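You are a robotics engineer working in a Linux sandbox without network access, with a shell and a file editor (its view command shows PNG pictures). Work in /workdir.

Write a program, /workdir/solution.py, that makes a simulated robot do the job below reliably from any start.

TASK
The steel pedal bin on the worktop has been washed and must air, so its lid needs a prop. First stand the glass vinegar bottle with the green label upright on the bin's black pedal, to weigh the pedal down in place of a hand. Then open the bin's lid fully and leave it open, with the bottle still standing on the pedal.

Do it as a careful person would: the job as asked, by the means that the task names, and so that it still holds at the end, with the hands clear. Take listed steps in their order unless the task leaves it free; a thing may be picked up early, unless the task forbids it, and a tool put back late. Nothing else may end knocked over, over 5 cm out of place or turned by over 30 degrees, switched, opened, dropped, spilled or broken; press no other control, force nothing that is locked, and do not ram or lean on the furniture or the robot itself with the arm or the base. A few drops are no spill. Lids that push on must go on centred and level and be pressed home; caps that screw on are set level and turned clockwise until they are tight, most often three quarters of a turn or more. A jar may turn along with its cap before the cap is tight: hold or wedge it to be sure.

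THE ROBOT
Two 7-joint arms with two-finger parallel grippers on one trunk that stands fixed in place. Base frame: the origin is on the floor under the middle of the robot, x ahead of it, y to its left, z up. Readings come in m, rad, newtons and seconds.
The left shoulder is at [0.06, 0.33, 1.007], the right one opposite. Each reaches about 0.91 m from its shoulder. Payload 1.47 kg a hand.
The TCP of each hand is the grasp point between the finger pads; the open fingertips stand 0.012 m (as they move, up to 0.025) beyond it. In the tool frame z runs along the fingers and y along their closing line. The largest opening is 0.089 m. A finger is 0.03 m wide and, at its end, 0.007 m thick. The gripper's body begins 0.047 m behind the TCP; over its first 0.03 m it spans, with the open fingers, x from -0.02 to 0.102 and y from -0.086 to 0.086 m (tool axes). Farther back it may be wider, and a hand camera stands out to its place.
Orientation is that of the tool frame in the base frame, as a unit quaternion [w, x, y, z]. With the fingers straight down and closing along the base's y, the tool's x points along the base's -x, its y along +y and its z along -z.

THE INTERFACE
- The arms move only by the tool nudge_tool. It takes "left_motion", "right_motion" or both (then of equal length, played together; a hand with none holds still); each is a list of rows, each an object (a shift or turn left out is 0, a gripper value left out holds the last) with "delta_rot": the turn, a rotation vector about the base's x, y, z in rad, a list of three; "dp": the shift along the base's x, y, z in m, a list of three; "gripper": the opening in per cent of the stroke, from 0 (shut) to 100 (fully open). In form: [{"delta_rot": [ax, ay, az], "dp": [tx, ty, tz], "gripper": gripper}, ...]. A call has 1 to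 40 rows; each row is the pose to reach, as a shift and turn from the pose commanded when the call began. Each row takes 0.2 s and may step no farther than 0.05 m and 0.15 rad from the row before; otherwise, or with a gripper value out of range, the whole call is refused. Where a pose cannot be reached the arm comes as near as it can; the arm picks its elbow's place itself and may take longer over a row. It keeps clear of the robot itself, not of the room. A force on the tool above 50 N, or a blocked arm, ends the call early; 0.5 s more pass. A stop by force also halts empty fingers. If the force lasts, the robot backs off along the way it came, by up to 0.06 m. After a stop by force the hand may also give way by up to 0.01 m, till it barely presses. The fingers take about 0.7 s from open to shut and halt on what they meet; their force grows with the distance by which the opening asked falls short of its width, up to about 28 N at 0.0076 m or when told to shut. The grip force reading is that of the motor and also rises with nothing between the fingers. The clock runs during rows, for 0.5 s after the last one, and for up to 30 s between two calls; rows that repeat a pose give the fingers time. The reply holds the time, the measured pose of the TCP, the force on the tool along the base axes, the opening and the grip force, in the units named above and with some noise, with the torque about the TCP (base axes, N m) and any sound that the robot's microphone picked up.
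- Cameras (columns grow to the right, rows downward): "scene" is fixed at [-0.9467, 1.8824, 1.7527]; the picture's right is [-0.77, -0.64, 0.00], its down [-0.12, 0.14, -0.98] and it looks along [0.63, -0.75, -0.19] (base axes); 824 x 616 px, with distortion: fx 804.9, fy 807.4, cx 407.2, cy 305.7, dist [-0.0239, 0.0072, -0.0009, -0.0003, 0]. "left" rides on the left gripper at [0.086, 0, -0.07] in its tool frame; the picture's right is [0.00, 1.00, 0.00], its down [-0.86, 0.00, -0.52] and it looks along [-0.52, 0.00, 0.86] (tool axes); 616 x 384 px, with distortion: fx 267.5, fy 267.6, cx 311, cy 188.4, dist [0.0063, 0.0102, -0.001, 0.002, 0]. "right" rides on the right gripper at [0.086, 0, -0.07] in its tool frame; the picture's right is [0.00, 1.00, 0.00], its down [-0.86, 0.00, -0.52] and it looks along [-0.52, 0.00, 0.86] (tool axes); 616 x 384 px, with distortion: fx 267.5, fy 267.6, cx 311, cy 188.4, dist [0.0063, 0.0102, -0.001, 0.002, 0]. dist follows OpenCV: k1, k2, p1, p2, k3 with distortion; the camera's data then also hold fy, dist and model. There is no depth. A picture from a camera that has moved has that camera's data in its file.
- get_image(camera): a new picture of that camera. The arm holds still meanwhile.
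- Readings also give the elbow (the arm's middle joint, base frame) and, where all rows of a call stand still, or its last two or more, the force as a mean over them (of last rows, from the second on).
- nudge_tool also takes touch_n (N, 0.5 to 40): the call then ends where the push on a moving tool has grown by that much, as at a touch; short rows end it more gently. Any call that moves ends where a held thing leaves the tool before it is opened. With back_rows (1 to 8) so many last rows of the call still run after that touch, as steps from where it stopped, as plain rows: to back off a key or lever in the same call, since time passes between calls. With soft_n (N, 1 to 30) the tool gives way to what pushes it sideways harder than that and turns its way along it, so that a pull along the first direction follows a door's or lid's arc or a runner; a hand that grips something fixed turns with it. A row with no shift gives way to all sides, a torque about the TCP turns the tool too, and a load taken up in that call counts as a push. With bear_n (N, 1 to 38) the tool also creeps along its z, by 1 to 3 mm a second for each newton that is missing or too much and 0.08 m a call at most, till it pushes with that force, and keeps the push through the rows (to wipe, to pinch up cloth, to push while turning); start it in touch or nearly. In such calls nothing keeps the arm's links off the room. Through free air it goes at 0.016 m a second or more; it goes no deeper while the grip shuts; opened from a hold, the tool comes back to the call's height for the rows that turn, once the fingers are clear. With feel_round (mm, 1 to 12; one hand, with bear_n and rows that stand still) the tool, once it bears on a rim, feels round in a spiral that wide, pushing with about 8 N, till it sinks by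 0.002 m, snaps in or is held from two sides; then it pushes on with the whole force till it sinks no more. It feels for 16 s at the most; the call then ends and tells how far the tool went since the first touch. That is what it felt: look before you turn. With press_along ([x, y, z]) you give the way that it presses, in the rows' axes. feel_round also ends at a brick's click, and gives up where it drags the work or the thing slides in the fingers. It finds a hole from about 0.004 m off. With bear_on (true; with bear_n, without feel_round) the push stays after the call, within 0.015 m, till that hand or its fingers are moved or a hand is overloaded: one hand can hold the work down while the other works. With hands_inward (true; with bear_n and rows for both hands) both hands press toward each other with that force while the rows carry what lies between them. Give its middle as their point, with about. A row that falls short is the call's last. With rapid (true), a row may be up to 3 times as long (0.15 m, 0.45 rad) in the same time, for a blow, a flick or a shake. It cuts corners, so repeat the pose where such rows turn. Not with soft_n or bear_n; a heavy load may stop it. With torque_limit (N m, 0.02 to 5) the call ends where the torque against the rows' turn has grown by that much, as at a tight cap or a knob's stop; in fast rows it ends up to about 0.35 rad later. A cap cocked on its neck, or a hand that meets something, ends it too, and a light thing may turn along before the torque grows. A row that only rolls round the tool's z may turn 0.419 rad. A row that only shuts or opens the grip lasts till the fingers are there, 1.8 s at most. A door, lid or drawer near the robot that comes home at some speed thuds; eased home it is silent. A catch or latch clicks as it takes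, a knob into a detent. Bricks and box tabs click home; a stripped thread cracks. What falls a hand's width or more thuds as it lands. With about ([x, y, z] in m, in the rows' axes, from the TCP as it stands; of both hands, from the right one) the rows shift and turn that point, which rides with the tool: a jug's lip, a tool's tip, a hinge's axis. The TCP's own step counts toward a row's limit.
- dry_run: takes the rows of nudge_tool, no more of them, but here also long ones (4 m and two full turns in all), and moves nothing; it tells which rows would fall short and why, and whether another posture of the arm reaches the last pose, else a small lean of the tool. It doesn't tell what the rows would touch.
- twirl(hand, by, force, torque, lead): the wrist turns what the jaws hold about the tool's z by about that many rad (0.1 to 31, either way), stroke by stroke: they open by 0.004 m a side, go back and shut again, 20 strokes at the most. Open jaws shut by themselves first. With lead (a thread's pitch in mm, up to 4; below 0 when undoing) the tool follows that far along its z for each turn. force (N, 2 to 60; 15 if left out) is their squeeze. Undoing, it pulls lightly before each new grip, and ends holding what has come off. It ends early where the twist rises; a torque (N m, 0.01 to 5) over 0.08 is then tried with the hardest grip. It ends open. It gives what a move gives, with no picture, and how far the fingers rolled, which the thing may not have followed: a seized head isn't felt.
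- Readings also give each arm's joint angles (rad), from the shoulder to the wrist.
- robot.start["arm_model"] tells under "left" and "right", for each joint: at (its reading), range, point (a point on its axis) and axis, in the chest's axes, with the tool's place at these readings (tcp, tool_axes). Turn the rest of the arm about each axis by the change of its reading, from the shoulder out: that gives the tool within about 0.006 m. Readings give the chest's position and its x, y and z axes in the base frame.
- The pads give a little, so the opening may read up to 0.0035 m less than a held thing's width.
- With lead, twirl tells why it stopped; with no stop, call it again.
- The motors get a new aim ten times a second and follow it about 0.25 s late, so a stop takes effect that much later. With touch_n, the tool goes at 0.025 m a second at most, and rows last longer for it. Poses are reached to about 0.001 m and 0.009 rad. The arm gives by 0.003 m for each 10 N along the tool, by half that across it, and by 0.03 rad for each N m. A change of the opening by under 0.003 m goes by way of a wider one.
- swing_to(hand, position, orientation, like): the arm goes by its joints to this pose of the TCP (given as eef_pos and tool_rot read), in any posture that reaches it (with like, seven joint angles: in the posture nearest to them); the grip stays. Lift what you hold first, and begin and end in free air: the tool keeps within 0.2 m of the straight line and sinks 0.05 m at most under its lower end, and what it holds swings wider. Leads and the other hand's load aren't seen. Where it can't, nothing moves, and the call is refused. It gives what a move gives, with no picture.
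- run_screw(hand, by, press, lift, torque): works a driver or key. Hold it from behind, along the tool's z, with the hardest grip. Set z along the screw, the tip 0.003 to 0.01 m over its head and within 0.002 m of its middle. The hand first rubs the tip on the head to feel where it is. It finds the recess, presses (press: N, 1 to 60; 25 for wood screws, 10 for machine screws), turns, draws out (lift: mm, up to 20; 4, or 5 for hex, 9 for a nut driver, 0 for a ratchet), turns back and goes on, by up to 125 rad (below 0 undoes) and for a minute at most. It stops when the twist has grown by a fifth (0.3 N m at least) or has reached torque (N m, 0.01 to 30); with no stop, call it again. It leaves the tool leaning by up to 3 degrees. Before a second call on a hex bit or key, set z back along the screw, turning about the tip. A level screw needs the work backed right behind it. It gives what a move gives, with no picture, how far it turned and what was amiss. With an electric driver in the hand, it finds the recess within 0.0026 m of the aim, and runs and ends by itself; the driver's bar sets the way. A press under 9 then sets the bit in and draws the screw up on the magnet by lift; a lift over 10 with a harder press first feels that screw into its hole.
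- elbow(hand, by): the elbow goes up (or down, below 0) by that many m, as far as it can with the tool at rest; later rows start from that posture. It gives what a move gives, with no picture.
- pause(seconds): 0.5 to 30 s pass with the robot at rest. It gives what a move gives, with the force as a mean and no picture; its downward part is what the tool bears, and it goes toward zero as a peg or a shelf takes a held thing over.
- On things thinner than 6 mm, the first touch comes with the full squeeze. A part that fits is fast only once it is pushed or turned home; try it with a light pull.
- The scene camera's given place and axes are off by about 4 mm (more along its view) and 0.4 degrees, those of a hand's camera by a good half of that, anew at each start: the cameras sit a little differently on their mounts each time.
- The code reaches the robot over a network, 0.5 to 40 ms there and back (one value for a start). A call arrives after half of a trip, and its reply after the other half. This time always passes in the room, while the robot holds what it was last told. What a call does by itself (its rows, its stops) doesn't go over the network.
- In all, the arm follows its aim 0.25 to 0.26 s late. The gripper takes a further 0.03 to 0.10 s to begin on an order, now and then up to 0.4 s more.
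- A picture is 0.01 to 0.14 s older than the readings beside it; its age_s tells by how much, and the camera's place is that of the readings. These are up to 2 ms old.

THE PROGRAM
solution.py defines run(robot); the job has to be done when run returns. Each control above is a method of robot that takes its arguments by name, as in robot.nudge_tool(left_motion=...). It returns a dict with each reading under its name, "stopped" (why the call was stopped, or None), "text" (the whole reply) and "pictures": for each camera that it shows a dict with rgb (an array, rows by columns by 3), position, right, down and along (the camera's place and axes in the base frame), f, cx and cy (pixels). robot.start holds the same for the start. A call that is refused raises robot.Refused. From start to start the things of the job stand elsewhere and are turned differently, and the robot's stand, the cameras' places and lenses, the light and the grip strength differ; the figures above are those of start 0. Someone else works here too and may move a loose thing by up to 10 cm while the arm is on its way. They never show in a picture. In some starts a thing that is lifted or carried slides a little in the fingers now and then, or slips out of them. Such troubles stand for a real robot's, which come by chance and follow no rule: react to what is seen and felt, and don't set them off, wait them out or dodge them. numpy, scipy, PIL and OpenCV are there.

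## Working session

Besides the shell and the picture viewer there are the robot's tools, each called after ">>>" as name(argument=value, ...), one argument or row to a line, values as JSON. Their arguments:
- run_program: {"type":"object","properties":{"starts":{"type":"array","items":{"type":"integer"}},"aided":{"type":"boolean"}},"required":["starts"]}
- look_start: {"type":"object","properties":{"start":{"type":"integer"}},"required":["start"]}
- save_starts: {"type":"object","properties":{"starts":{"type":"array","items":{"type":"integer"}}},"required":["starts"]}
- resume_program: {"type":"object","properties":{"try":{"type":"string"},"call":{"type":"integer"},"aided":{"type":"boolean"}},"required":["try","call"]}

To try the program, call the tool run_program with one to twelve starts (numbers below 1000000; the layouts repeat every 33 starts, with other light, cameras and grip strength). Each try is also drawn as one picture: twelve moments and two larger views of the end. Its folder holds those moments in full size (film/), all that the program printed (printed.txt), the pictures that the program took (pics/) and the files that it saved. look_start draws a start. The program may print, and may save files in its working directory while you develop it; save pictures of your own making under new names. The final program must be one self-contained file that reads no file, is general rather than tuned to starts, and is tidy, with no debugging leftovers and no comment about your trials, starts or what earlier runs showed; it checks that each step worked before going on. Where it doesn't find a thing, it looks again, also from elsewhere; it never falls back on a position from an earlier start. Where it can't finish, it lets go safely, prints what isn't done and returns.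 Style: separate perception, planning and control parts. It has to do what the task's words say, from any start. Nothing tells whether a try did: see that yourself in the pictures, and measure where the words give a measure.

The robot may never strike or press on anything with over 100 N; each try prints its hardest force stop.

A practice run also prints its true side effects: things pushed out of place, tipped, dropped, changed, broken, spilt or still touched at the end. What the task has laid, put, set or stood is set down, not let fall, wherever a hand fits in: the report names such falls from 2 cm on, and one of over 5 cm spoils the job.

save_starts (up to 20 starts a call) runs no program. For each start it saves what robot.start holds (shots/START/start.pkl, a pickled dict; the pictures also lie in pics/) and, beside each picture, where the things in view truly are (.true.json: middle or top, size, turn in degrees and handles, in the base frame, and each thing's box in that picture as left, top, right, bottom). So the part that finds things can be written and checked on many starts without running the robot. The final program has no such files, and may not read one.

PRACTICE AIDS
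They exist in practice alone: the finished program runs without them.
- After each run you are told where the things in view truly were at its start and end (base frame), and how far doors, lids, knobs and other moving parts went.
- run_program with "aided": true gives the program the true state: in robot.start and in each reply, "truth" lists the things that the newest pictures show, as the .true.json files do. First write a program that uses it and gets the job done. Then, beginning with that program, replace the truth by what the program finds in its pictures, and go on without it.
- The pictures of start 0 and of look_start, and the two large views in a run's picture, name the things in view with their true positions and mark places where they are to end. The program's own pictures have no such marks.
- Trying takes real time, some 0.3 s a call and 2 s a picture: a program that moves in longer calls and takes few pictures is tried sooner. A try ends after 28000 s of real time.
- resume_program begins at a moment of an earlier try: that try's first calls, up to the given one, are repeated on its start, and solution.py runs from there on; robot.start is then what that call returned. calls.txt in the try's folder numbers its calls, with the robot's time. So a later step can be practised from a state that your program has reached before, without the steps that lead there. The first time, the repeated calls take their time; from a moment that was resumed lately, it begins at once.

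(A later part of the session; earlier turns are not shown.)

```bash
cd /workdir; cat dev/p0_head.py dev/p1_perception.py
```

```text
"""Stand the vinegar bottle on the pedal of the pedal bin, then open the bin's lid fully.

The pedal is hardly deeper than half the bottle and tilts outward as the lid rises, so the
bottle is carried by its cap and set down with its foot swung in against the bin's wall.
The lid is then raised by its tab with the shut fingers and eased on to its stop.

Parts: shared geometry, perception (pictures to poses), planning (poses to clear arm
motions) and control (motions, checks and recovery).
"""
from dataclasses import dataclass, field, replace
from functools import cached_property
from itertools import product

import cv2
import numpy as np
from scipy.spatial.transform import Rotation

# ======================================================================================
# Shared geometry (m, rad). Places on the bin are given as (out, side, up): out from its
# axis toward the pedal, to the right as seen from the front, and up from the worktop.
# ======================================================================================

SIDES = ("left", "right")
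UP = np.array([0.0, 0.0, 1.0])

WORKTOP_HEIGHT = 0.914  # standard height; the fit of the bin refines it
BIN_RADIUS = 0.1218
BIN_HEIGHT = 0.345
LID_RADIUS = 0.125
LID_TOP = 0.385
HINGE = np.array([-0.125, 0.0, 0.349])
LID_OPEN = np.radians(94)
TAB_EDGE = 0.143
PEDAL_TOP = 0.044
PEDAL_EDGE = 0.175
PEDAL_HALF_WIDTH = 0.0475
PEDAL_PIVOT = np.array([-0.095, 0.0, 0.029])
PEDAL_TRAVEL = np.radians(6.4)

BOTTLE_RADIUS = 0.033
BOTTLE_HEIGHT = 0.236
CAP_RADIUS = 0.0157
CAP_HEIGHT = 0.022
CAP_MIDDLE = BOTTLE_HEIGHT - CAP_HEIGHT / 2
MASS_MIDDLE = 0.09

STROKE = 0.089
FINGERTIP = np.array([[x, y, 0.0245] for x in (-0.014, 0.014) for y in (-0.006, 0.006)])


class Failure(Exception):
    """A step that could not be done."""


def unit(v):
    v = np.asarray(v, float)
    return v / np.maximum(np.linalg.norm(v, axis=-1, keepdims=True), 1e-12)


def heading(angle):
    angle = np.asarray(angle, float)
    return np.stack([np.cos(angle), np.sin(angle), np.zeros_like(angle)], -1)


def bearing(v):
    return float(np.arctan2(v[1], v[0]))


def wrap(angle):
    return (angle + np.pi) % (2 * np.pi) - np.pi


def turn(vector):
    return Rotation.from_rotvec(vector).as_matrix()


def turn_vector(matrix):
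    return Rotation.from_matrix(matrix).as_rotvec()


@dataclass(frozen=True)
class Bin:
    """The bin's foot centre and the bearing of its pedal."""
    foot: np.ndarray
    front: float

    @property
    def axes(self):
        out = heading(self.front)
        return np.column_stack([out, np.cross(UP, out), UP])

    def to_base(self, local):
        return self.foot + np.asarray(local, float) @ self.axes.T

    def to_local(self, points):
        return (np.asarray(points, float) - self.foot) @ self.axes


@dataclass(frozen=True)
class Bottle:
    """The middle of the bottle's cap and the direction of its axis."""
    cap: np.ndarray
    axis: np.ndarray = field(default_factory=UP.copy)

    @property
    def foot(self):
        return self.cap - CAP_MIDDLE * self.axis

    @property
    def spheres(self):
        """Spheres that fill the glass: x, y, z, radius."""
        heights, radii = np.r_[np.linspace(0.025, 0.135, 6), 0.16, 0.18], [BOTTLE_RADIUS] * 6 + [0.026, 0.018]
        return np.column_stack([self.foot + np.outer(heights, self.axis), radii])


def on_lid(local, angle):
    """Where points given on the shut lid are when it stands open by this angle."""
    return HINGE + (np.asarray(local, float) - HINGE) @ turn([0, -angle, 0]).T




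# ======================================================================================
# Perception: things are found by laying the edges of their known shapes on the pictures
# ======================================================================================

# An edge is a row of point (3), tangent (3) and kind. The kinds: any contrast; darker on
# its right-hand side in the picture; greener on that side.
ANY, DARK, GREEN = range(3)
FAINT = np.array([0.012, 0.02, 0.008])  # for each kind, the slope per pixel that counts half
DIRECTIONS = 12


def sample(image, pixels):
    flat = pixels.reshape(len(pixels), -1, 2).astype(np.float32)
    return cv2.remap(image, flat, None, cv2.INTER_LINEAR).reshape(pixels.shape[:-1] + image.shape[2:])


class View:
    """A picture with its camera and the spheres round what the robot has in the way."""

    def __init__(self, picture, spheres):
        self.eye = np.array(picture["position"], float)
        self.axes = np.array([picture[name] for name in ("right", "down", "along")], float)
        self.focal = np.array([picture["f"], picture.get("fy", picture["f"])])
        self.centre = np.array([picture["cx"], picture["cy"]])
        self.distortion = picture.get("dist", np.zeros(5))
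        self.rgb = cv2.GaussianBlur(np.asarray(picture["rgb"], np.float32) / 255, (0, 0), 0.7)
        self.size = np.array(self.rgb.shape[1::-1])
        self.spheres = spheres

    @cached_property
    def greenness(self):
        red, green, blue = cv2.split(self.rgb)
        return np.maximum(green - np.maximum(red, blue), 0)

    @cached_property
    def slopes(self):
        """Slopes to the right and downward of three colours, brightness and greenness."""
        tone = np.log(self.rgb + 0.1)
        layers = cv2.split(tone) + (tone.mean(2), self.greenness)
        return [np.dstack([cv2.Sobel(layer, -1, 1, 0), cv2.Sobel(layer, -1, 0, 1)]) / 8 for layer in layers]

    @cached_property
    def free_range(self):
        """How far one sees before the robot is in the way, for each fourth row and column."""
        columns, rows = np.meshgrid(*(np.arange(0, size, 4) for size in self.size))
        flat = (np.dstack([columns, rows]) - self.centre) / self.focal
        rays = unit(np.dstack([flat, np.ones(rows.shape)]) @ self.axes)
        free = np.full(rows.shape, np.inf)
        for offset, radius in zip(self.spheres[:, :3] - self.eye, self.spheres[:, 3]):
            distance = np.linalg.norm(offset)
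            if distance > radius:
                free[(rays @ offset > np.sqrt(distance ** 2 - radius ** 2)) & (free > distance)] = distance
        return free

    @cached_property
    def edge_evidence(self):
        """For each direction and pixel: how much more of an edge is there than round about."""
        slopes = np.array(self.slopes[:3])
        slope = np.take_along_axis(slopes, (slopes ** 2).sum(3, keepdims=True).argmax(0)[None], 0)[0]
        ridge = cv2.Canny(*cv2.split((4000 * slope).astype(np.int16)), 20, 20, L2gradient=True) > 0
        square = (slope ** 2).sum(2)
        strength, angle = ridge * square / (square + FAINT[ANY] ** 2), np.arctan2(slope[..., 1], slope[..., 0])
        layers = []
        for direction in np.arange(DIRECTIONS) * np.pi / DIRECTIONS:
            aligned = (strength * np.maximum(0, np.cos(2 * (angle - direction))) ** 4).astype(np.float32)
            near = cv2.GaussianBlur(cv2.dilate(aligned, np.ones((5, 5))), (0, 0), 1.5)
            layers.append(near - cv2.blur(near, (41, 41)))
        return np.array(layers)

    def project(self, points):
        local = (points - self.eye) @ self.axes.T
        depth = np.maximum(local[..., 2], 1e-3)
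        x, y = np.clip(local[..., 0] / depth, -3, 3), np.clip(local[..., 1] / depth, -3, 3)
        k1, k2, p1, p2, k3 = self.distortion
        square = x * x + y * y
        gain = 1 + square * (k1 + square * (k2 + square * k3)) + 2 * (p1 * y + p2 * x)
        pixels = np.stack([x * gain + p2 * square, y * gain + p1 * square], -1) * self.focal + self.centre
        return np.where(local[..., 2:] > 1e-3, pixels, -100.0)

    def locate(self, points):
        """The points' pixels, the nearest whole columns and rows, and which points can be seen."""
        pixels = self.project(points)
        whole = np.clip(pixels, 0, self.size - 1).round().astype(int)
        column, row = whole[..., 0], whole[..., 1]
        inside = ((pixels > 3) & (pixels < self.size - 4)).all(-1)
        free = self.free_range[row // 4, column // 4] > np.linalg.norm(points - self.eye, axis=-1)
        return pixels, column, row, inside & free

    def normals(self, points, tangents, pixels):
        """The directions in the picture to the right-hand side of edges."""
        return unit(self.project(points + 0.001 * tangents) - pixels)[..., ::-1] * [-1, 1]

    def evidence(self, points, tangents):
        """The edge evidence at edges that may lie a few pixels off; 0 where they cannot be seen."""
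        pixels, column, row, seen = self.locate(points)
        normals = self.normals(points, tangents, pixels)
        direction = np.round(np.arctan2(normals[..., 1], normals[..., 0]) * DIRECTIONS / np.pi).astype(int)
        return self.edge_evidence[direction % DIRECTIONS, row, column] * seen

    def crossings(self, pixels, normals, kinds, reach):
        """Where picture edges of the right kind cross these normals, in pixels along them, and how clearly."""
        steps = np.arange(-reach - 1, reach + 2.0)
        along = normals[:, ::-1] * [1, -1]
        line = pixels[:, None] + steps[:, None] * normals[:, None]
        strip = line[:, :, None] + np.array([-2, 0, 2])[:, None] * along[:, None, None]
        slopes = np.array([sample(slope, strip).mean(2) for slope in self.slopes])
        across, aside = (np.einsum("cnsk,nk->cns", slopes, axis) for axis in (normals, along))
        rows = np.arange(len(kinds))
        across = np.array([np.sqrt((across[:3] ** 2).mean(0)), -across[3], across[4]]).clip(0)[kinds, rows]
        aside = np.array([np.sqrt((aside[:3] ** 2).mean(0)), aside[3], aside[4]])[kinds, rows]
        before, at, after = across[:, :-2], across[:, 1:-1], across[:, 2:]
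        peak = (at > before) & (at >= after)
        offsets = steps[1:-1] + peak * (after - before) / np.maximum(4 * at - 2 * before - 2 * after, 1e-9)
        return offsets, peak * at ** 2 / (at ** 2 + 8 * aside[:, 1:-1] ** 2 + FAINT[kinds, None] ** 2)


# -------------------------------------------------------------------------- shapes


def curve(points, kind=ANY):
    """Edges along a line of points."""
    return np.column_stack([(points[1:] + points[:-1]) / 2, unit(np.diff(points, axis=0)),
                            np.full(len(points) - 1, kind)])


def resampled(points, count, measured=None):
    length = np.r_[0, np.cumsum(np.linalg.norm(np.diff(points if measured is None else measured, axis=0), axis=1))]
    return np.column_stack([np.interp(np.linspace(0, length[-1], count + 1), length, axis) for axis in points.T])


def ring(radius, height, angles):
    return np.asarray(radius)[..., None] * heading(angles) + np.asarray(height)[..., None] * UP


def lathed(profile):
    return np.vstack([ring(radius, height, np.radians(np.arange(0, 360, 5))) for radius, height in profile])


def plate(corners, rounding, heights):
    """A flat part from the (out, side) middles of its rounded corners on one side."""
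    return np.vstack([ring(rounding, height, np.radians(np.arange(0, 360, 20))) + [out, sense * side, 0]
                      for out, side in corners for sense in (1, -1) for height in heights])


def outline(solid, eye, count, kind=ANY):
    """The outline of a convex solid, with the solid on its right-hand side."""
    rays = solid - eye
    ahead = unit(rays.mean(0))
    right = unit(np.cross(ahead, np.eye(3)[np.abs(ahead).argmin()]))
    flat = rays @ np.column_stack([right, np.cross(ahead, right)]) / np.maximum(rays @ ahead, 0.01)[:, None]
    hull = cv2.convexHull((1000 * flat).astype(np.float32), clockwise=False, returnPoints=False).ravel()
    hull = np.r_[hull, hull[0]]
    return curve(resampled(solid[hull], count, flat[hull]), kind)


def flanks(profile, eye, count):
    """The two contours of an upright turned shape with this (radius, height) profile."""
    radius, height = resampled(np.array(profile), count).T
    cosine = (radius + np.gradient(radius, height) * (eye[2] - height)) / np.hypot(*eye[:2])
    seen = np.abs(cosine[1:] + cosine[:-1]) < 1.8
    half = np.arccos(np.clip(cosine, -1, 1))
    return np.vstack([curve(ring(radius, height, bearing(eye) + sense * half))[seen] for sense in (1, -1)])


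def band_edge(radius, height, eye, count, band_side, kind=DARK):
    """The near part of a level circle, with a dark or green band above it (1) or below (-1)."""
    half = np.arccos(min(radius / np.hypot(*eye[:2]), 0.9)) - 0.1
    return curve(ring(radius, height, bearing(eye) - band_side * np.linspace(-half, half, count + 1)), kind)


FOOT_RING = (0.125, 0.023)
RING_BOTTOM = (0.1226, 0.3378)
RING_TOP = (0.124, 0.3483)
LID_SOLID = lathed([(LID_RADIUS, 0.349), (LID_RADIUS, 0.358), (0.106, 0.374), (0.06, 0.383), (0.01, LID_TOP)])
TAB_SOLID = plate([(0.112, 0.035), (0.1375, 0.029)], 0.006, (0.3525, 0.3565))
PEDAL_SOLID = plate([(0.138, 0.0357), (0.163, 0.0357)], 0.012, (0.036, PEDAL_TOP))
CAP_RIM = (0.0152, -CAP_HEIGHT / 2)
CAP_SOLID = lathed([CAP_RIM, (0.0152, 0.0093), (0.0137, 0.0118)])
GLASS = np.array([(0.0333, 0.006), (0.0333, 0.118), (0.0325, 0.135), (0.029, 0.15), (0.02, 0.175), (0.0145, 0.19),
                  (0.013, 0.198), (0.013, 0.209)]) - [0, CAP_MIDDLE]


def clear_of_bin(points, eye):
    """Which points the bin does not hide from the eye, all in the bin's axes."""
    ray = eye - points
    rise = np.clip((BIN_HEIGHT + 0.01 - points[..., 2]) / np.maximum(ray[..., 2], 1e-6), 0, 1)
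    share = np.clip(-(points * ray)[..., :2].sum(-1) / (ray[..., :2] ** 2).sum(-1), 0, rise)
    return np.linalg.norm((points + share[..., None] * ray)[..., :2], axis=-1) > BIN_RADIUS


def body_edges(eye):
    """The edges of the bin's round body; like all shapes, in its own axes and as seen from the eye."""
    return np.vstack([flanks([(BIN_RADIUS, 0.035), (BIN_RADIUS, 0.33)], eye, 36),
                      band_edge(*FOOT_RING, eye, 16, -1), band_edge(*RING_BOTTOM, eye, 32, 1)])


def shut_bin_edges(eye):
    lid = outline(LID_SOLID, eye, 64)
    return np.vstack([body_edges(eye), band_edge(*RING_TOP, eye, 24, -1), lid[lid[:, 2] > 0.351]])


def pedal_edges(eye):
    edges = outline(PEDAL_SOLID, eye, 32)
    return edges[clear_of_bin(edges[:, :3], eye)]


def tab_edges(eye):
    edges = outline(TAB_SOLID, eye, 24)
    root = curve(ring(LID_RADIUS, 0.355, np.linspace(0.3, -0.3, 11)), DARK)
    edges = np.vstack([edges[np.hypot(edges[:, 0], edges[:, 1]) > LID_RADIUS], root[root[:, 2] < eye[2]]])
    return edges[clear_of_bin(edges[:, :3], eye)]


def whole_bin_edges(eye):
    return np.vstack([shut_bin_edges(eye), pedal_edges(eye), tab_edges(eye)])


def lid_edges(eye):
    return np.vstack([outline(LID_SOLID, eye, 64), tab_edges(eye)])


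def cap_edges(eye):
    """The bottle's own axes have their origin in the middle of its cap."""
    edges = outline(CAP_SOLID, eye, 40, GREEN)
    return np.vstack([edges[edges[:, 2] > CAP_RIM[1] + 0.0005], band_edge(*CAP_RIM, eye, 12, 1, GREEN)])


def held_cap_edges(eye):
    """The cap's two ends, by colour and by contrast; its sides are lost in the shade of the fingers."""
    edges = cap_edges(eye)
    ends = edges[np.abs(edges[:, 5]) < 0.3]
    return np.vstack([ends, np.column_stack([ends[:, :6], np.full(len(ends), ANY)])])


def bottle_edges(eye):
    return np.vstack([cap_edges(eye), flanks(GLASS, eye, 40)])


# -------------------------------------------------------------------------- matching


def laid_on(view, shape, origin, axes):
    """The edges of a shape in this pose that the view can see: points, pixels, normals and kinds."""
    edges = shape((view.eye - origin) @ axes)
    points = origin + edges[:, :3] @ axes.T
    pixels, _, _, seen = view.locate(points)
    normals = view.normals(points, edges[:, 3:6] @ axes.T, pixels)
    return points[seen], pixels[seen], normals[seen], edges[seen, 6].astype(int)


def support(view, shape, origin, axes, slack=1.0):
    """How many of a shape's edges the picture bears out, and how many it could show."""
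    _, pixels, normals, kinds = laid_on(view, shape, origin, axes)
    if not len(pixels):
        return 0.0, 0
    offsets, clarity = view.crossings(pixels, normals, kinds, int(2 * slack) + 1)
    return (clarity * np.exp(-0.5 * (offsets / slack) ** 2)).max(1).sum(), len(pixels)


def fit(view, shape, origin, axes, spread, reach):
    """Move a shape until its edges lie on the picture's, looking for them this many pixels to each side.

    spread tells how far it may have shifted along, and turned about, the base's axes.
    """
    moved = np.zeros(6)
    for span in (reach, max(reach // 3, 3), 3):
        points, pixels, normals, kinds = laid_on(view, shape, origin, axes)
        if len(points) < 12:
            break
        offsets, clarity = view.crossings(pixels, normals, kinds, span)
        motions = [*np.eye(3), *(np.cross(axis, points - origin) for axis in np.eye(3))]
        jacobian = spread * np.column_stack([((view.project(points + 1e-4 * motion) - pixels) * normals).sum(1) / 1e-4
                                             for motion in motions])
        step = np.zeros(6)
        for slack in np.geomspace(span / 2, max(span / 8, 0.7), 8):
            match = clarity ** 2 * np.exp(-0.5 * ((offsets - (jacobian @ step)[:, None]) / slack) ** 2)
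            match /= (match.sum(1, keepdims=True) + 0.15) * 3 * slack ** 2
            step = np.linalg.solve((jacobian.T * match.sum(1)) @ jacobian + np.eye(6),
                                   jacobian.T @ (match * offsets).sum(1) - moved)
        moved += step
        origin, axes = origin + (spread * step)[:3], turn((spread * step)[3:]) @ axes
    return origin, axes


def evidence_map(view, shape, places):
    """The edge evidence for an upright round shape at each of these places, all at one height."""
    toward = view.eye - places
    distance = np.maximum(np.hypot(toward[:, 0], toward[:, 1]), 0.02)
    band = np.round(8 * np.log(distance))
    total = np.zeros(len(places))
    for chosen in (band == value for value in np.unique(band)):
        edges = shape(np.array([distance[chosen].mean(), 0, toward[0, 2]]))
        out = unit(toward[chosen] * [1, 1, 0])
        axes = np.stack([out, np.cross(UP, out), np.broadcast_to(UP, out.shape)], 1)
        total[chosen] = view.evidence(places[chosen, None] + edges[:, :3] @ axes, edges[:, 3:6] @ axes).sum(1)
    return total


def grid(centre, half, step):
    offsets = np.arange(-half, half + step / 2, step)
    return centre + np.array([(x, y, 0) for x in offsets for y in offsets])


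def peaks(places, scores, apart, count):
    """The indices of the best places that lie this far apart."""
    scores, found = scores.copy(), []
    for _ in range(count):
        found.append(scores.argmax())
        scores[np.linalg.norm(places - places[found[-1]], axis=1) < apart] = -np.inf
    return found


def greenness_at(view, caps, bin_):
    """How much greener the picture is on a cap at each of these places than round it, and which can be seen."""
    sight = unit(caps - view.eye)
    across = unit(np.cross(sight, UP))
    plane = np.stack([across, np.cross(sight, across)], 1)
    circle = heading(np.radians(np.arange(0, 360, 45)))[:, :2]
    inner, outer = (sample(view.greenness, view.project(caps[:, None] + radius * circle @ plane)).mean(1)
                    for radius in (0.5 * CAP_RADIUS, 1.6 * CAP_RADIUS))
    return inner - outer, view.locate(caps)[3] & clear_of_bin(bin_.to_local(caps), bin_.to_local(view.eye))


def best_fit(view, shape, origins, axes, spread, reach):
    """The best of the fits begun at these origins: its pose, its edges borne out and those in view."""
    poses = [fit(view, shape, origin, axes, np.array(spread), reach) for origin in origins]
    return max(((*pose, *support(view, shape, *pose)) for pose in poses), key=lambda result: result[2])


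# -------------------------------------------------------------------------- the things


def bin_evidence(views, places):
    """How much speaks for the shut bin standing at each of these places."""
    return sum(evidence_map(view, shut_bin_edges, places) for view in views)


def bin_has_moved(views, bin_):
    """Whether the shut bin is clearly seen away from its place."""
    places = grid(bin_.foot, 0.12, 0.01)
    scores = bin_evidence(views, places)
    near = np.linalg.norm(places - bin_.foot, axis=1) < 0.055
    NOTE('moved? %.0f here %.0f'%(scores[~near].max(),scores[near].max()))
    return scores[~near].max() > max(35, 1.2 * scores[near].max())


def fit_bin(view, near):
    """The shut bin, from a close view of it and its pedal, or None."""
    places = grid(near * [1, 1, 0] + WORKTOP_HEIGHT * UP, 0.15, 0.006)
    starts = [places[k] + rise * UP for k in peaks(places, bin_evidence([view], places), 0.015, 2)
              for rise in (-0.006, 0, 0.006)]
    foot, _, found, count = best_fit(view, shut_bin_edges, starts, np.eye(3), (0.01, 0.01, 0.004, 0, 0, 0), 6)
    NOTE('fitbin %.0f/%d'%(found,count))
    if found < max(45, 0.38 * count):
        return None
    fronts = bearing(view.eye - foot) + np.radians(np.arange(-100, 101, 2))
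    scores = np.array([sum(support(view, shape, foot, turn(front * UP), 1.5)[0] for shape in (pedal_edges, tab_edges))
                       for front in fronts])
    best, second = peaks(fronts[:, None], scores, 0.4, 2)
    NOTE('yaw',scores[[best,second]])
    if scores[best] < max(18, 1.3 * scores[second]):
        return None
    foot, axes = fit(view, whole_bin_edges, foot, turn(fronts[best] * UP), np.array([0.004] * 3 + [0, 0, 0.05]), 4)
    return Bin(foot, bearing(axes[:, 0]))


def track_bin(view, bin_):
    """The bin, shut or open, at its place or shifted by up to a hand's width, or None; its bearing is kept."""
    places = grid(bin_.foot, 0.11, 0.004)
    likely = places[peaks(places, evidence_map(view, body_edges, places), 0.012, 4)]
    near, far = (best_fit(view, body_edges, starts, bin_.axes, (0.004, 0.004, 0.002, 0, 0, 0), 7)
                 for starts in (grid(bin_.foot, 0.006, 0.006), likely))
    foot, _, found, count = far if far[2] > 1.2 * near[2] else near
    NOTE('track %.0f/%d'%(found,count),(foot-bin_.foot)@bin_.axes*1000,near[2],far[2],np.linalg.norm(near[0]-far[0]))
    return replace(bin_, foot=foot) if found > max(15, 0.36 * count) else None


def fit_bottle(view, bottle, shift):
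    """The bottle, looked for within about this shift of where it is thought to be, or None."""
    distance = np.linalg.norm(bottle.cap - view.eye)
    reach = int(np.clip(2 * shift * view.focal[0] / distance, 5, 30))
    axes = turn(np.cross(UP, bottle.axis))
    cap, _ = fit(view, cap_edges, bottle.cap, axes, np.array([shift] * 3 + [0] * 3), reach)
    cap, _ = fit(view, bottle_edges, cap, axes, np.array([0.003] * 3 + [0] * 3), 6)
    (green, edges), (found, count) = (support(view, shape, cap, axes, 1.5) for shape in (cap_edges, bottle_edges))
    NOTE('fb %.0f/%d %.0f/%d'%(green,edges,found-green,count-edges))
    if green < max(8, 0.4 * edges) or found - green < 0.3 * (count - edges):
        return None
    return replace(bottle, cap=cap)


def fit_held_bottle(view, bottle):
    """The bottle in the fingers, where it may have slid along its axis, or None."""
    starts = bottle.cap + np.outer(np.arange(-0.018, 0.007, 0.003), bottle.axis)
    cap, _, found, count = best_fit(view, held_cap_edges, starts, turn(np.cross(UP, bottle.axis)),
                                    (0.002, 0.002, 0.003, 0, 0, 0), 6)
    NOTE('held %.0f/%d'%(found,count))
    return replace(bottle, cap=cap) if found > max(6, 0.3 * count) else None


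def standing_at(foot, sightings):
    """The foot of a bottle that stands about here, from (eye, cap) sightings, surer of direction than of range."""
    weights, caps = [np.diag(np.array([0.02, 0.02, 0.003]) ** -2)], [foot + CAP_MIDDLE * UP]
    for eye, cap in sightings:
        along = np.outer(unit(cap - eye), unit(cap - eye))
        weights.append(((np.eye(3) - along) / 0.004 ** 2 + along / 0.06 ** 2) / np.sum((cap - eye) ** 2))
        caps.append(cap)
    return np.linalg.solve(sum(weights), sum(weight @ cap for weight, cap in zip(weights, caps))) - CAP_MIDDLE * UP


def find_bottle(views, bin_):
    """The foot of the bottle that stands on the worktop or the pedal, or None; the views have to agree on it."""
    local = grid(np.zeros(3), 0.7, 0.006)
    local = local[(np.abs(local[:, 0]) < 0.26) & (np.hypot(local[:, 0], local[:, 1]) > BIN_RADIUS + 0.02)]
    over_pedal = (local[:, 0] > 0) & (local[:, 0] < PEDAL_EDGE) & (np.abs(local[:, 1]) < PEDAL_HALF_WIDTH)
    caps = bin_.to_base(local + np.outer(CAP_MIDDLE + PEDAL_TOP * over_pedal, UP))
    for view in views[::-1]:
        green, seen = greenness_at(view, caps, bin_)
        for k in peaks(caps, green * seen, 0.04, 5):
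            bottle = fit_bottle(view, Bottle(caps[k]), 0.004) if green[k] * seen[k] > 0.05 else None
            if bottle is None:
                continue
            checks = [greenness_at(other, grid(bottle.cap, 0.012, 0.006), bin_) for other in views]
            if all(there.max() > 0.04 or not clear.all() for there, clear in checks):
                return standing_at(caps[k] - CAP_MIDDLE * UP, [(view.eye, bottle.cap)])
    return None


def bottle_on_pedal(view, bin_, near, sunk=0.0):
    """Where the bottle stands near this place on the pedal, or None; given as if the pedal had not sunk."""
    tilt = turn([0, sunk, 0])
    cap = PEDAL_PIVOT + tilt @ (near + CAP_MIDDLE * UP - PEDAL_PIVOT)
    bottle = fit_bottle(view, Bottle(bin_.to_base(cap), bin_.axes @ tilt @ UP), 0.007)
    if bottle is None:
        return None
    foot = PEDAL_PIVOT + (bin_.to_local(bottle.cap) - PEDAL_PIVOT) @ tilt - CAP_MIDDLE * UP
    return foot if np.all(np.abs(foot - near) < [0.02, 0.02, 0.012]) else None


def lid_angle(views, bin_):
    """How far the lid is seen to stand open; 0 if no raised lid is seen."""
    angles = np.radians(np.arange(25, 105))
    scores = np.zeros(len(angles))
    for k, angle in enumerate(angles):
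        pose = bin_.to_base(on_lid(np.zeros(3), angle)), bin_.axes @ turn([0, -angle, 0])
        scores[k] = sum(support(view, lid_edges, *pose, 3.0)[0] for view in views)
    best, second = peaks(angles[:, None], scores, 0.25, 2)
    NOTE('lid',np.degrees(angles[[best,second]]),scores[[best,second]])
    return angles[best] if scores[best] > max(18, 1.3 * scores[second]) else 0.0


def NOTE(*a): pass
```

```bash
cd /workdir; cat dev/p2_planning.py
```

```text
# ======================================================================================
# Planning
# ======================================================================================

# Spheres round the links of the left arm, stretched upward, from its shoulder:
# link, x, y, z, radius. The right arm is its mirror image.
ARM_SPHERES = np.array([
    (0, 0, 0, -0.20, 0.062), (0, 0, 0, -0.12, 0.056),
    (1, 0, 0, -0.06, 0.056), (1, 0, 0, 0, 0.058), (1, 0, -0.06, 0, 0.058),
    (2, 0, -0.08, 0, 0.055), (2, 0, -0.08, 0.055, 0.055), (2, 0, -0.072, 0.11, 0.058),
    (2, 0, -0.01, 0.115, 0.058), (2, 0, 0, 0.17, 0.052),
    (3, 0, 0, 0.22, 0.052), (3, 0.045, -0.022, 0.285, 0.056), (3, 0.052, 0.05, 0.293, 0.054),
    (4, 0.052, 0.07, 0.293, 0.052), (4, 0.015, 0.07, 0.335, 0.05), (4, -0.02, 0.062, 0.38, 0.052),
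    (4, -0.025, 0, 0.385, 0.052), (4, -0.025, 0, 0.44, 0.048),
    (5, -0.025, 0, 0.49, 0.046), (5, -0.025, 0.045, 0.53, 0.04), (5, -0.025, 0.06, 0.585, 0.038),
    (5, -0.025, 0.05, 0.635, 0.046),
    (6, -0.025, -0.015, 0.635, 0.052), (6, -0.101, 0, 0.625, 0.052), (6, -0.101, 0, 0.69, 0.046)])

# Spheres round the hand in the tool frame: x, y, z, radius, share of the opening added to y.
HAND_SPHERES = np.array([
    (0, 0, -0.135, 0.046, 0), (0, 0.017, -0.092, 0.036, 0), (0, -0.017, -0.092, 0.036, 0),
    (0.086, 0, -0.072, 0.028, 0), (0.05, 0, -0.11, 0.02, 0),
    (0, 0.034, -0.062, 0.022, 0.35), (0, -0.034, -0.062, 0.022, -0.35),
    (0, 0.008, -0.028, 0.016, 0.5), (0, -0.008, -0.028, 0.016, -0.5),
    (0, 0.0, 0.004, 0.016, 0.5), (0, 0.0, 0.004, 0.016, -0.5)])

# Smaller spheres along one finger, with y from its pad: x, y, z, radius.
FINGER_SPHERES = np.array([(x, 0.006, z, 0.0065) for x in (-0.01, 0, 0.01) for z in (-0.02, -0.008, 0.004, 0.014)]
                          + [(0, 0.017, -0.034, 0.017)])

SPHERE_LINK = np.r_[ARM_SPHERES[:, 0], np.full(len(HAND_SPHERES), 7)].astype(int)
SPHERE_RADIUS = np.r_[ARM_SPHERES[:, 4], HAND_SPHERES[:, 3]]
IS_FINGER = np.arange(len(SPHERE_LINK)) >= len(SPHERE_LINK) - 4
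IS_MOBILE = SPHERE_LINK >= 3
SPHERE_MARGIN = np.where(SPHERE_LINK == 7, 0.003, 0.025)
SELF_PAIRS = np.array([(i, j) for i, a in enumerate(SPHERE_LINK) for j, b in enumerate(SPHERE_LINK)
                       if b - a >= 3]).T

MAST = np.array([(-0.10, 0, z, 0.04) for z in np.arange(0.85, 1.5, 0.05)] + [(-0.08, 0, 1.55, 0.11)])
STRAIGHT_ELBOW = 0.55
ROUTE_BOWS = ((0, 0), (0.07, 0), (0.17, 0), (0.05, -0.08), (0.05, 0.1), (0.15, -0.08), (0.17, 0.12))  # up, outward
LOOK_HEIGHTS = (0.45, 0.52, 0.6)

GRIP_HEIGHT = BOTTLE_HEIGHT - 0.018
APPROACH = 0.14
RETREAT = 0.105
APPROACH_SLOPE = np.radians(55)
APPROACH_OPENING = 0.066
RELEASE_OPENING = 0.053
CARRY_LIFT = 0.018
HOVER_LIFT = 0.015
AT_WALL = np.array([0.1525, 0.016, PEDAL_TOP])
OVER_PEDAL = AT_WALL + [0.0075, 0, 0]
BEFORE_WALL = OVER_PEDAL + [0.005, 0, 0]  # where the wall is measured from
BESIDE_PEDAL = np.array([0.162, 0.097, 0.0])
FOOT_SWING = np.radians(4.0)  # more than it takes to bring the foot from OVER_PEDAL to the wall

TAB_HOLD = np.array([0.130, 0.0, BIN_HEIGHT + 0.003])
LID_RELEASED = np.radians(62)  # past the angle at which the bottle outweighs the lid
LID_NEARLY_OPEN = np.radians(88)
LID_OVERTRAVEL = np.radians(98)


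def least_motion(jacobian, error):
    gram = jacobian @ jacobian.transpose(0, 2, 1) + 2.5e-5 * np.eye(6)
    return (jacobian.transpose(0, 2, 1) @ np.linalg.solve(gram, error[..., None]))[..., 0]


class Chain:
    """Kinematics of one arm, for many postures at once."""

    def __init__(self, side, start):
        model = start["arm_model"][side]
        chest, axes = np.array(start["chest position"]), np.array(start["chest axes"])
        self.point = chest + np.array(model["point"]) @ axes
        self.axis = unit(np.array(model["axis"]) @ axes)
        self.tcp = chest + np.array(model["tcp"]) @ axes
        self.tool = Rotation.from_matrix((np.array(model["tool_axes"]) @ axes).T).as_matrix()
        self.at = np.array(model["at"])
        self.shoulder = self.point[1]
        self.low, self.high = (np.array(model["range"]) + [0.05, -0.05]).T
        self.skew = np.cross(np.eye(3), self.axis[:, None, :])
        rot, shift = self.links(np.zeros((1, 7)))
        link = SPHERE_LINK[:len(ARM_SPHERES)]
        stretched = self.shoulder + ARM_SPHERES[:, 1:4] * [1, 1 if side == "left" else -1, 1]
        self.arm_centres = np.einsum("kji,kj->ki", rot[0, link], stretched - shift[0, link])

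    def links(self, q):
        """Each link's turn and shift from where the model has it."""
        rot = np.tile(np.eye(3), (len(q), 8, 1, 1))
        shift = np.zeros((len(q), 8, 3))
        for i, (skew, point) in enumerate(zip(self.skew, self.point)):
            angle = (q[:, i] - self.at[i])[:, None, None]
            joint = np.eye(3) + np.sin(angle) * skew + (1 - np.cos(angle)) * (skew @ skew)
            rot[:, i + 1] = rot[:, i] @ joint
            shift[:, i + 1] = shift[:, i] + (rot[:, i] - rot[:, i + 1]) @ point
        return rot, shift

    def pose(self, q):
        """The tool's positions and orientations, and the Jacobians."""
        rot, shift = self.links(q)
        position = rot[:, 7] @ self.tcp + shift[:, 7]
        axis = np.einsum("nkij,kj->nki", rot[:, :7], self.axis)
        point = np.einsum("nkij,kj->nki", rot[:, :7], self.point) + shift[:, :7]
        jacobian = np.concatenate([np.cross(axis, position[:, None] - point), axis], 2)
        return position, rot[:, 7] @ self.tool, jacobian.transpose(0, 2, 1)

    def spheres(self, q, opening):
        rot, shift = self.links(q)
        hand = HAND_SPHERES[:, :3] + np.outer(HAND_SPHERES[:, 4], [0, opening, 0])
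        centres = np.vstack([self.arm_centres, self.tcp + hand @ self.tool.T])
        return np.einsum("nkij,kj->nki", rot[:, SPHERE_LINK], centres) + shift[:, SPHERE_LINK]

    def step(self, q, position, orientation):
        """The least joint motion toward the poses, as the arm itself picks it, and the error left before it."""
        now, rot, jacobian = self.pose(q)
        gap = orientation @ rot.transpose(0, 2, 1)
        sine = 0.5 * (gap - gap.transpose(0, 2, 1))[:, [2, 0, 1], [1, 2, 0]]
        angle = np.arctan2(np.linalg.norm(sine, axis=1), (np.trace(gap, axis1=1, axis2=2) - 1) / 2)
        error = np.hstack([position - now, unit(sine) * angle[:, None]])
        change = least_motion(jacobian, error)
        allowed = np.clip(q + change, self.low, self.high) - q
        at_stop = np.abs(allowed - change) > 1e-9
        if at_stop.any():
            forced = allowed * at_stop
            change = forced + least_motion(jacobian * ~at_stop[:, None], error - (jacobian @ forced[..., None])[..., 0])
        change /= np.maximum(1, np.abs(change).max(1, keepdims=True) / 0.5)
        return q + change, np.linalg.norm(error * [1, 1, 1, 0.2, 0.2, 0.2], axis=1)

    def elbow_height(self, q):
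        rot, shift = self.links(q)
        return (rot[:, 3] @ self.point[3] + shift[:, 3])[:, 2]

    def elbow_moved(self, q, sense):
        """Postures with the same tool poses and the elbow moved up (sense 1) or down (-1) by a stretch."""
        position, orientation, _ = self.pose(q)
        for _ in range(5):
            free = 0.12 * np.linalg.svd(self.pose(q)[2])[2][:, -1]
            gain = sense * (self.elbow_height(q + free) - self.elbow_height(q - free))
            moved = q + free * np.sign(gain)[:, None]
            able = (np.abs(gain) > 0.005) & (np.minimum(moved - self.low, self.high - moved).min(1) > 0)
            q = self.step(np.where(able[:, None], moved, q), position, orientation)[0]
        return q


def cylinder_distance(points, centre, radius, bottom, top):
    """Signed distance to an upright cylinder."""
    radial = np.hypot(points[..., 0] - centre[0], points[..., 1] - centre[1]) - radius
    return corner_distance(radial, np.maximum(bottom - points[..., 2], points[..., 2] - top))


def corner_distance(a, b):
    """Signed distance to the overlap of two square-set regions, from the distance to each."""
    return np.hypot(np.maximum(a, 0), np.maximum(b, 0)) + np.minimum(np.maximum(a, b), 0)


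@dataclass(frozen=True)
class Room:
    """What a moving arm has to keep clear of."""
    bin: Bin
    others: np.ndarray  # spheres of the mast and the other arm
    shoulder: np.ndarray
    surveyed: bool = True  # else anything as tall as the bottle may stand anywhere
    bottle: np.ndarray | None = None  # foot of the bottle, if it stands in the way
    lid: float | None = 0.0  # its angle; None while the hand moves it

    def distance(self, points):
        local = self.bin.to_local(points)
        out, side, up = local[..., 0], local[..., 1], local[..., 2]
        parts = [up + 0.04, cylinder_distance(local, (0, 0), LID_RADIUS, 0, BIN_HEIGHT)]
        if self.surveyed:
            parts += [corner_distance(out - 0.24, up - 0.07),  # the worktop and low things on it
                      out + 0.21,  # tall things and cupboards at its back
                      0.85 - np.abs(side)]
        else:
            reach = np.linalg.norm((points - self.shoulder)[..., :2], axis=-1)
            parts += [corner_distance(up - BOTTLE_HEIGHT, 0.3 - reach),
                      cylinder_distance(local, (0, 0), TAB_EDGE + 0.02, 0, LID_TOP)]
        if self.lid is not None:
            shut = on_lid(local, -self.lid)
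            parts += [cylinder_distance(shut, (0, 0), LID_RADIUS, BIN_HEIGHT, LID_TOP),
                      cylinder_distance(shut, (0.105, 0), 0.045, BIN_HEIGHT, BIN_HEIGHT + 0.012)]
        if self.bottle is not None:
            parts += [cylinder_distance(points - self.bottle, (0, 0), BOTTLE_RADIUS + 0.008, 0, 0.17),
                      cylinder_distance(points - self.bottle, (0, 0), CAP_RADIUS + 0.008, 0, BOTTLE_HEIGHT)]
        return np.minimum.reduce(parts)

    def clearance(self, chain, q, opening):
        """The room to spare, beyond the margins, in each posture: of the arm and of the hand."""
        centres = chain.spheres(q, opening)
        free = self.distance(centres) - SPHERE_RADIUS - SPHERE_MARGIN
        free[:, ~IS_MOBILE] = 1
        if self.lid is None:
            free[:, IS_FINGER] = 1
        square = (centres ** 2).sum(2)
        apart = square[..., None] + (self.others[:, :3] ** 2).sum(1) - 2 * centres @ self.others[:, :3].T
        apart = (np.sqrt(np.maximum(apart, 0)) - self.others[:, 3]).min(2) - SPHERE_RADIUS - 0.02
        i, j = SELF_PAIRS
        own = square[:, i] + square[:, j] - 2 * (centres @ centres.transpose(0, 2, 1))[:, i, j]
        own = (np.sqrt(np.maximum(own, 0)) - SPHERE_RADIUS[i] - SPHERE_RADIUS[j]).min(1) - 0.005
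        arm = np.minimum.reduce([free[:, SPHERE_LINK < 7].min(1), apart[:, SPHERE_LINK >= 2].min(1), own])
        return arm, free[:, SPHERE_LINK == 7].min(1)


@dataclass(frozen=True)
class Option:
    """One way to do a step: its settings, the tool poses on the way and how much it is disliked."""
    settings: object
    poses: list
    cost: float = 0.0


@dataclass(frozen=True)
class Plan:
    settings: object
    route: list  # the poses that lead to the option's first pose
    moves_elbow: bool  # up or down, once there
    posture: np.ndarray  # the joints that this should give
    cost: float


def trace(chain, q, positions, orientations, room, openings, least=(0.0, 0.0)):
    """Follow paths as the arm would; return which stay clear, their last postures and their costs."""
    alive = np.arange(len(q))
    travel, strain = np.zeros(len(q)), np.zeros(len(q))
    for t, opening in enumerate(openings):
        before = q
        for _ in range(3):
            q, error = chain.step(q, positions[alive, t], orientations[alive, t])
        limit = np.minimum(q - chain.low, chain.high - q).min(1)
        bend = q[:, 3] - STRAIGHT_ELBOW
        jump = np.abs(q - before).max(1)
        arm, hand = room.clearance(chain, q, opening)
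        strain = np.maximum(strain, 60 * np.maximum(0, 0.05 - arm) + 100 * np.maximum(0, 0.015 - hand)
                            + 4 * np.maximum(0, 0.25 - limit) + 8 * np.maximum(0, 0.3 - bend)
                            + 4 * np.maximum(0, jump - 0.3))
        travel = travel + jump
        keep = (error < 0.002) & (limit > -0.01) & (bend > 0) & (jump < 0.7) & (arm > least[0]) & (hand > least[1])
        alive, q, travel, strain = alive[keep], q[keep], travel[keep], strain[keep]
        if not len(q):
            break
    return alive, q, strain + 0.15 * travel


def routes(shoulder, start, goal, count=18):
    """Paths between two poses that sweep round the shoulder: straight or bowed, turning either way."""
    share = np.linspace(0, 1, count + 1)[1:]
    bow = np.minimum(1, 4 * np.minimum(share, 1 - share))[:, None]
    a, b = start[0] - shoulder, goal[0] - shoulder
    sweep = wrap(bearing(b) - bearing(a))
    radial = heading(bearing(a) + share * sweep)
    radius = np.interp(share, (0, 1), (np.hypot(*a[:2]), np.hypot(*b[:2])))[:, None]
    middle = shoulder + radius * radial + (a[2] + share * (b[2] - a[2]))[:, None] * UP
    short = wrap(bearing(goal[1][:, 1]) - bearing(start[1][:, 1]))
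    paths = []
    for yaw in (short, short - np.copysign(2 * np.pi, short)):
        rest = turn_vector(turn(-yaw * UP) @ goal[1] @ start[1].T)
        orientations = turn(np.outer(share * yaw, UP)) @ turn(np.outer(share, rest)) @ start[1]
        paths += [(middle + bow * (lift * UP + out * radial), orientations) for lift, out in ROUTE_BOWS]
    return paths


def plan_motion(chain, q_now, opening, room, options, work_room, work_openings):
    """The best plan that leads from the present posture through one of the options, or None.

    opening and room hold on the way to an option, work_room and work_openings along its poses.
    """
    positions = np.array([[pose[0] for pose in option.poses] for option in options])
    orientations = np.array([[pose[1] for pose in option.poses] for option in options])
    firsts = np.hstack([positions[:, 0], orientations[:, 0].reshape(-1, 9)]).round(5)
    _, leaders, group = np.unique(firsts, axis=0, return_index=True, return_inverse=True)

    start = [part[0] for part in chain.pose(q_now[None])[:2]]
    ways = [(g, *path) for g, k in enumerate(leaders) for path in routes(chain.shoulder, start, options[k].poses[0])]
    goal, way_positions, way_orientations = (np.array(part) for part in zip(*ways))
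    least = [min(0.0, spare[0] - 0.003) for spare in room.clearance(chain, q_now[None], opening)]
    alive, q, cost = trace(chain, np.tile(q_now, (len(ways), 1)), way_positions, way_orientations,
                           room, [opening] * way_positions.shape[1], least)
    arrivals = []
    for k in np.argsort(cost):
        if all(goal[way] != goal[alive[k]] or np.abs(q[k] - other).max() > 0.3 for way, other, _, _ in arrivals):
            arrivals.append((alive[k], q[k], False, cost[k]))
    if not arrivals:
        return None
    level = list(arrivals)
    for sense in (1, -1):
        q = np.array([arrival[1] for arrival in level])
        for extra in (0.8, 1.2):
            before, q = q, chain.elbow_moved(q, sense)
            arrivals += [(way, moved, True, cost + extra) for (way, _, _, cost), moved, change
                         in zip(level, q, np.abs(q - before).max(1)) if change > 0.15]

    pairs = [(k, arrival) for arrival in arrivals for k in np.flatnonzero(group.ravel() == goal[arrival[0]])]
    which = np.array([k for k, _ in pairs])
    alive, _, cost = trace(chain, np.array([arrival[1] for _, arrival in pairs]), positions[which],
                           orientations[which], work_room, work_openings)
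    if not len(alive):
        return None
    cost += [options[pairs[index][0]].cost + 0.5 * pairs[index][1][3] for index in alive]
    k, (way, posture, moves_elbow, _) = pairs[alive[np.argmin(cost)]]
    route = list(zip(way_positions[way], way_orientations[way]))
    return Plan(options[k].settings, route, moves_elbow, posture, cost.min())


def tool_orientation(yaw, pitch):
    """Fingers pointing along yaw and down by pitch, closing level, with the camera below them."""
    along = np.cos(pitch) * heading(yaw) - np.sin(pitch) * UP
    across = np.cross(UP, heading(yaw))
    return np.column_stack([np.cross(across, along), across, along])


def blend(a, b, count):
    """Evenly spaced poses that lead on from pose a to pose b."""
    spin = turn_vector(b[1] @ a[1].T)
    return [(a[0] + s * (b[0] - a[0]), turn(s * spin) @ a[1]) for s in np.linspace(0, 1, count + 1)[1:]]


def places_in_reach(shoulders):
    """The places on the worktop where a thing may stand that an arm is to work on."""
    places = grid(WORKTOP_HEIGHT * UP, 1.2, 0.01)
    reach = np.min([np.linalg.norm((places - shoulder)[:, :2], axis=1) for shoulder in shoulders], 0)
    return places[(reach > 0.28) & (reach < 0.85) & (places[:, 0] > -0.25)]


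def look_options(mount, target, centre, azimuth, distances):
    """Tool poses that aim the hand's camera at target from round about centre; the first distance is the best."""
    offset, axis = mount
    options = []
    for swing, distance, height in product(np.linspace(-0.5, 0.5, 5), distances, LOOK_HEIGHTS):
        eye = centre + distance * heading(azimuth + swing) + height * UP
        sight = unit(target - eye)
        orientation = tool_orientation(bearing(sight), np.arctan2(-axis[0], axis[2]) - np.arcsin(sight[2]))
        cost = 1.5 * abs(swing) + 8 * abs(distance - distances[0]) + 6 * (height - LOOK_HEIGHTS[0])
        pose = (eye - orientation @ offset, orientation)
        options.append(Option(pose, [pose], cost))
    return options


def on_pedal(bin_, foot):
    return bin_.to_local(foot)[2] > PEDAL_TOP / 2


def way_off_pedal(bin_, foot, pose):
    """Poses that take a held bottle from over the pedal to its side; none if it hangs clear of it."""
    local = bin_.to_local(foot)
    if not on_pedal(bin_, foot) or local[0] < 0 or abs(local[1]) > BESIDE_PEDAL[1] - 0.01:
        return []
    height = max(local[2], PEDAL_TOP + HOVER_LIFT)
    goals = [(*local[:2], height), (BESIDE_PEDAL[0], np.copysign(BESIDE_PEDAL[1], local[1]), height)]
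    return [(pose[0] + bin_.to_base(goal) - foot, pose[1]) for goal in goals]


@dataclass(frozen=True)
class Carry:
    """How the bottle is taken by its cap and where it is brought."""
    pitch: float
    pick_yaw: float
    swivel: float  # about the vertical, on the way
    flank: int  # from which side the pedal is reached
    to_pedal: bool  # else the bottle is set down beside the pedal, to be taken anew

    def grasp(self, foot, back=0.0):
        """The tool's pose on the cap of a standing bottle, or this far back along the approach."""
        return backed_off((foot + GRIP_HEIGHT * UP, tool_orientation(self.pick_yaw, self.pitch)), back)

    def flanked(self, local):
        return local * [1, self.flank, 1]

    def holding(self, bin_, local, lift):
        """The tool's pose with the bottle hanging over this place."""
        foot = bin_.to_base(self.flanked(local)) + lift * UP
        return foot + GRIP_HEIGHT * UP, tool_orientation(self.pick_yaw + self.swivel, self.pitch)

    def transfer(self, bin_, foot, count=12):
        """Poses that carry the lifted bottle round the bin to the side of the pedal."""
        if on_pedal(bin_, foot):
            return blend(self.grasp(foot + CARRY_LIFT * UP), self.holding(bin_, BEFORE_WALL, HOVER_LIFT), count)
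        start = bin_.to_local(foot)[:2]
        goal = self.flanked(BESIDE_PEDAL)[:2]
        poses = []
        for s in np.linspace(0, 1, count + 1)[1:]:
            point = start + s * (goal - start)
            least = min(0.178, np.linalg.norm(start) + 0.1 * s)
            point = unit(point) * max(np.linalg.norm(point), least)
            poses.append((bin_.to_base([*point, CARRY_LIFT + GRIP_HEIGHT]),
                          tool_orientation(self.pick_yaw + s * self.swivel, self.pitch)))
        return poses

    def raised(self, bin_, foot):
        """The pose from which the bottle moves in over the pedal."""
        place = BEFORE_WALL if on_pedal(bin_, foot) else BESIDE_PEDAL + PEDAL_TOP * UP
        return self.holding(bin_, place, HOVER_LIFT)

    def poses(self, bin_, foot):
        poses = [self.grasp(foot, back) for back in np.linspace(APPROACH, 0, 4)] + self.transfer(bin_, foot)
        if self.to_pedal:
            position, orientation = self.holding(bin_, AT_WALL, 0)
            poses += [self.raised(bin_, foot), self.holding(bin_, OVER_PEDAL, HOVER_LIFT),
                      (position, turn(1.5 * FOOT_SWING * bin_.axes[:, 1]) @ orientation)]
        else:
            poses += [self.holding(bin_, BESIDE_PEDAL, 0)] * 3
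        return poses + [backed_off(poses[-1], back) for back in np.linspace(0, RETREAT, 4)[1:]]


CARRY_OPENINGS = [APPROACH_OPENING] * 4 + [2 * CAP_RADIUS] * 14 + [RELEASE_OPENING] * 4


def backed_off(pose, back):
    """The pose this far back and up from a grasp."""
    position, orientation = pose
    retreat = np.sin(APPROACH_SLOPE) * UP - np.cos(APPROACH_SLOPE) * heading(bearing(orientation[:, 2]))
    return position + back * retreat, orientation


def carry_options(bin_, foot, shoulder, to_pedal):
    flank = 1 if bin_.to_local(foot)[1] >= 0 else -1
    pitches = (50, 40, 58, 30, 20) if to_pedal else (45, 30, 15, 65, 80)
    skews = (0, -15, 15, -30, 30) if to_pedal else (0, -35, 35, -70, 70)
    options = []
    for pitch, swing, skew in product(pitches, range(-75, 76, 15), skews):
        pick_yaw = bearing(foot - shoulder) + np.radians(swing)
        swivel = wrap(bin_.front + np.pi + np.radians(skew) - pick_yaw)
        carry = Carry(np.radians(pitch), pick_yaw, swivel, flank, to_pedal)
        cost = abs(pitch - 48) / 30 + (abs(skew) / 25) ** 2 * to_pedal + 0.2 * abs(swivel)
        options.append(Option(carry, carry.poses(bin_, foot), cost))
    return options


@dataclass(frozen=True)
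class Opening:
    """How the shut fingers raise the lid by its tab and then push it on from inside."""
    skew: float
    first_pitch: float
    last_pitch: float
    lever: float  # from the hinge to where the lid is pushed

    def touching(self, bin_, point, angle, turned=1.0):
        """The tool's pose with the fingertips on this point of the lid's underside."""
        pitch = self.first_pitch + turned * (self.last_pitch - self.first_pitch)
        orientation = tool_orientation(bin_.front + np.pi + self.skew, pitch)
        normal = bin_.axes @ turn([0, -angle, 0]) @ UP
        tips = FINGERTIP @ orientation.T
        edge = tips[:2].mean(0)
        return bin_.to_base(on_lid(point, angle)) - edge - ((tips - edge) @ normal).max() * normal, orientation

    def under_tab(self, bin_, back=0.0):
        position, orientation = self.touching(bin_, TAB_HOLD, 0, 0)
        return position + bin_.axes @ [back, 0, 0.2 * back - 0.016], orientation

    def raising(self, bin_, first, last, count):
        return [self.touching(bin_, TAB_HOLD, angle, angle / LID_RELEASED) for angle in np.linspace(first, last, count)]

    def pushing(self, bin_, first, last, count):
        point = [HINGE[0] + self.lever, 0, BIN_HEIGHT]
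        return [self.touching(bin_, point, angle) for angle in np.linspace(first, last, count)]

    def withdrawn(self, bin_):
        position, orientation = self.pushing(bin_, LID_OPEN, LID_OPEN, 1)[0]
        return position + 0.2 * heading(bin_.front + self.skew) + 0.02 * UP, orientation

    def poses(self, bin_, from_shut):
        poses = self.pushing(bin_, LID_RELEASED - 0.05, LID_OVERTRAVEL, 5)
        poses += blend(poses[-1], self.withdrawn(bin_), 5)
        if not from_shut:
            return blend(poses[-1], poses[0], 3) + poses
        return [self.under_tab(bin_, 0.08), self.under_tab(bin_, 0.04), self.under_tab(bin_)] + self.raising(
            bin_, 0, LID_RELEASED, 10) + poses


def opening_options(bin_, from_shut):
    options = []
    for skew, first, last, lever in product((0, -15, 15, -30, 30), (25, 15, 38), (10, -5, -18), (0.2, 0.17)):
        opening = Opening(*np.radians([skew, first, last]), lever)
        cost = (abs(skew) / 30) ** 2 + abs(first - 25) / 30 + abs(last - 10) / 50 + 10 * (0.2 - lever)
        options.append(Option(opening, opening.poses(bin_, from_shut), cost))
    return options
```

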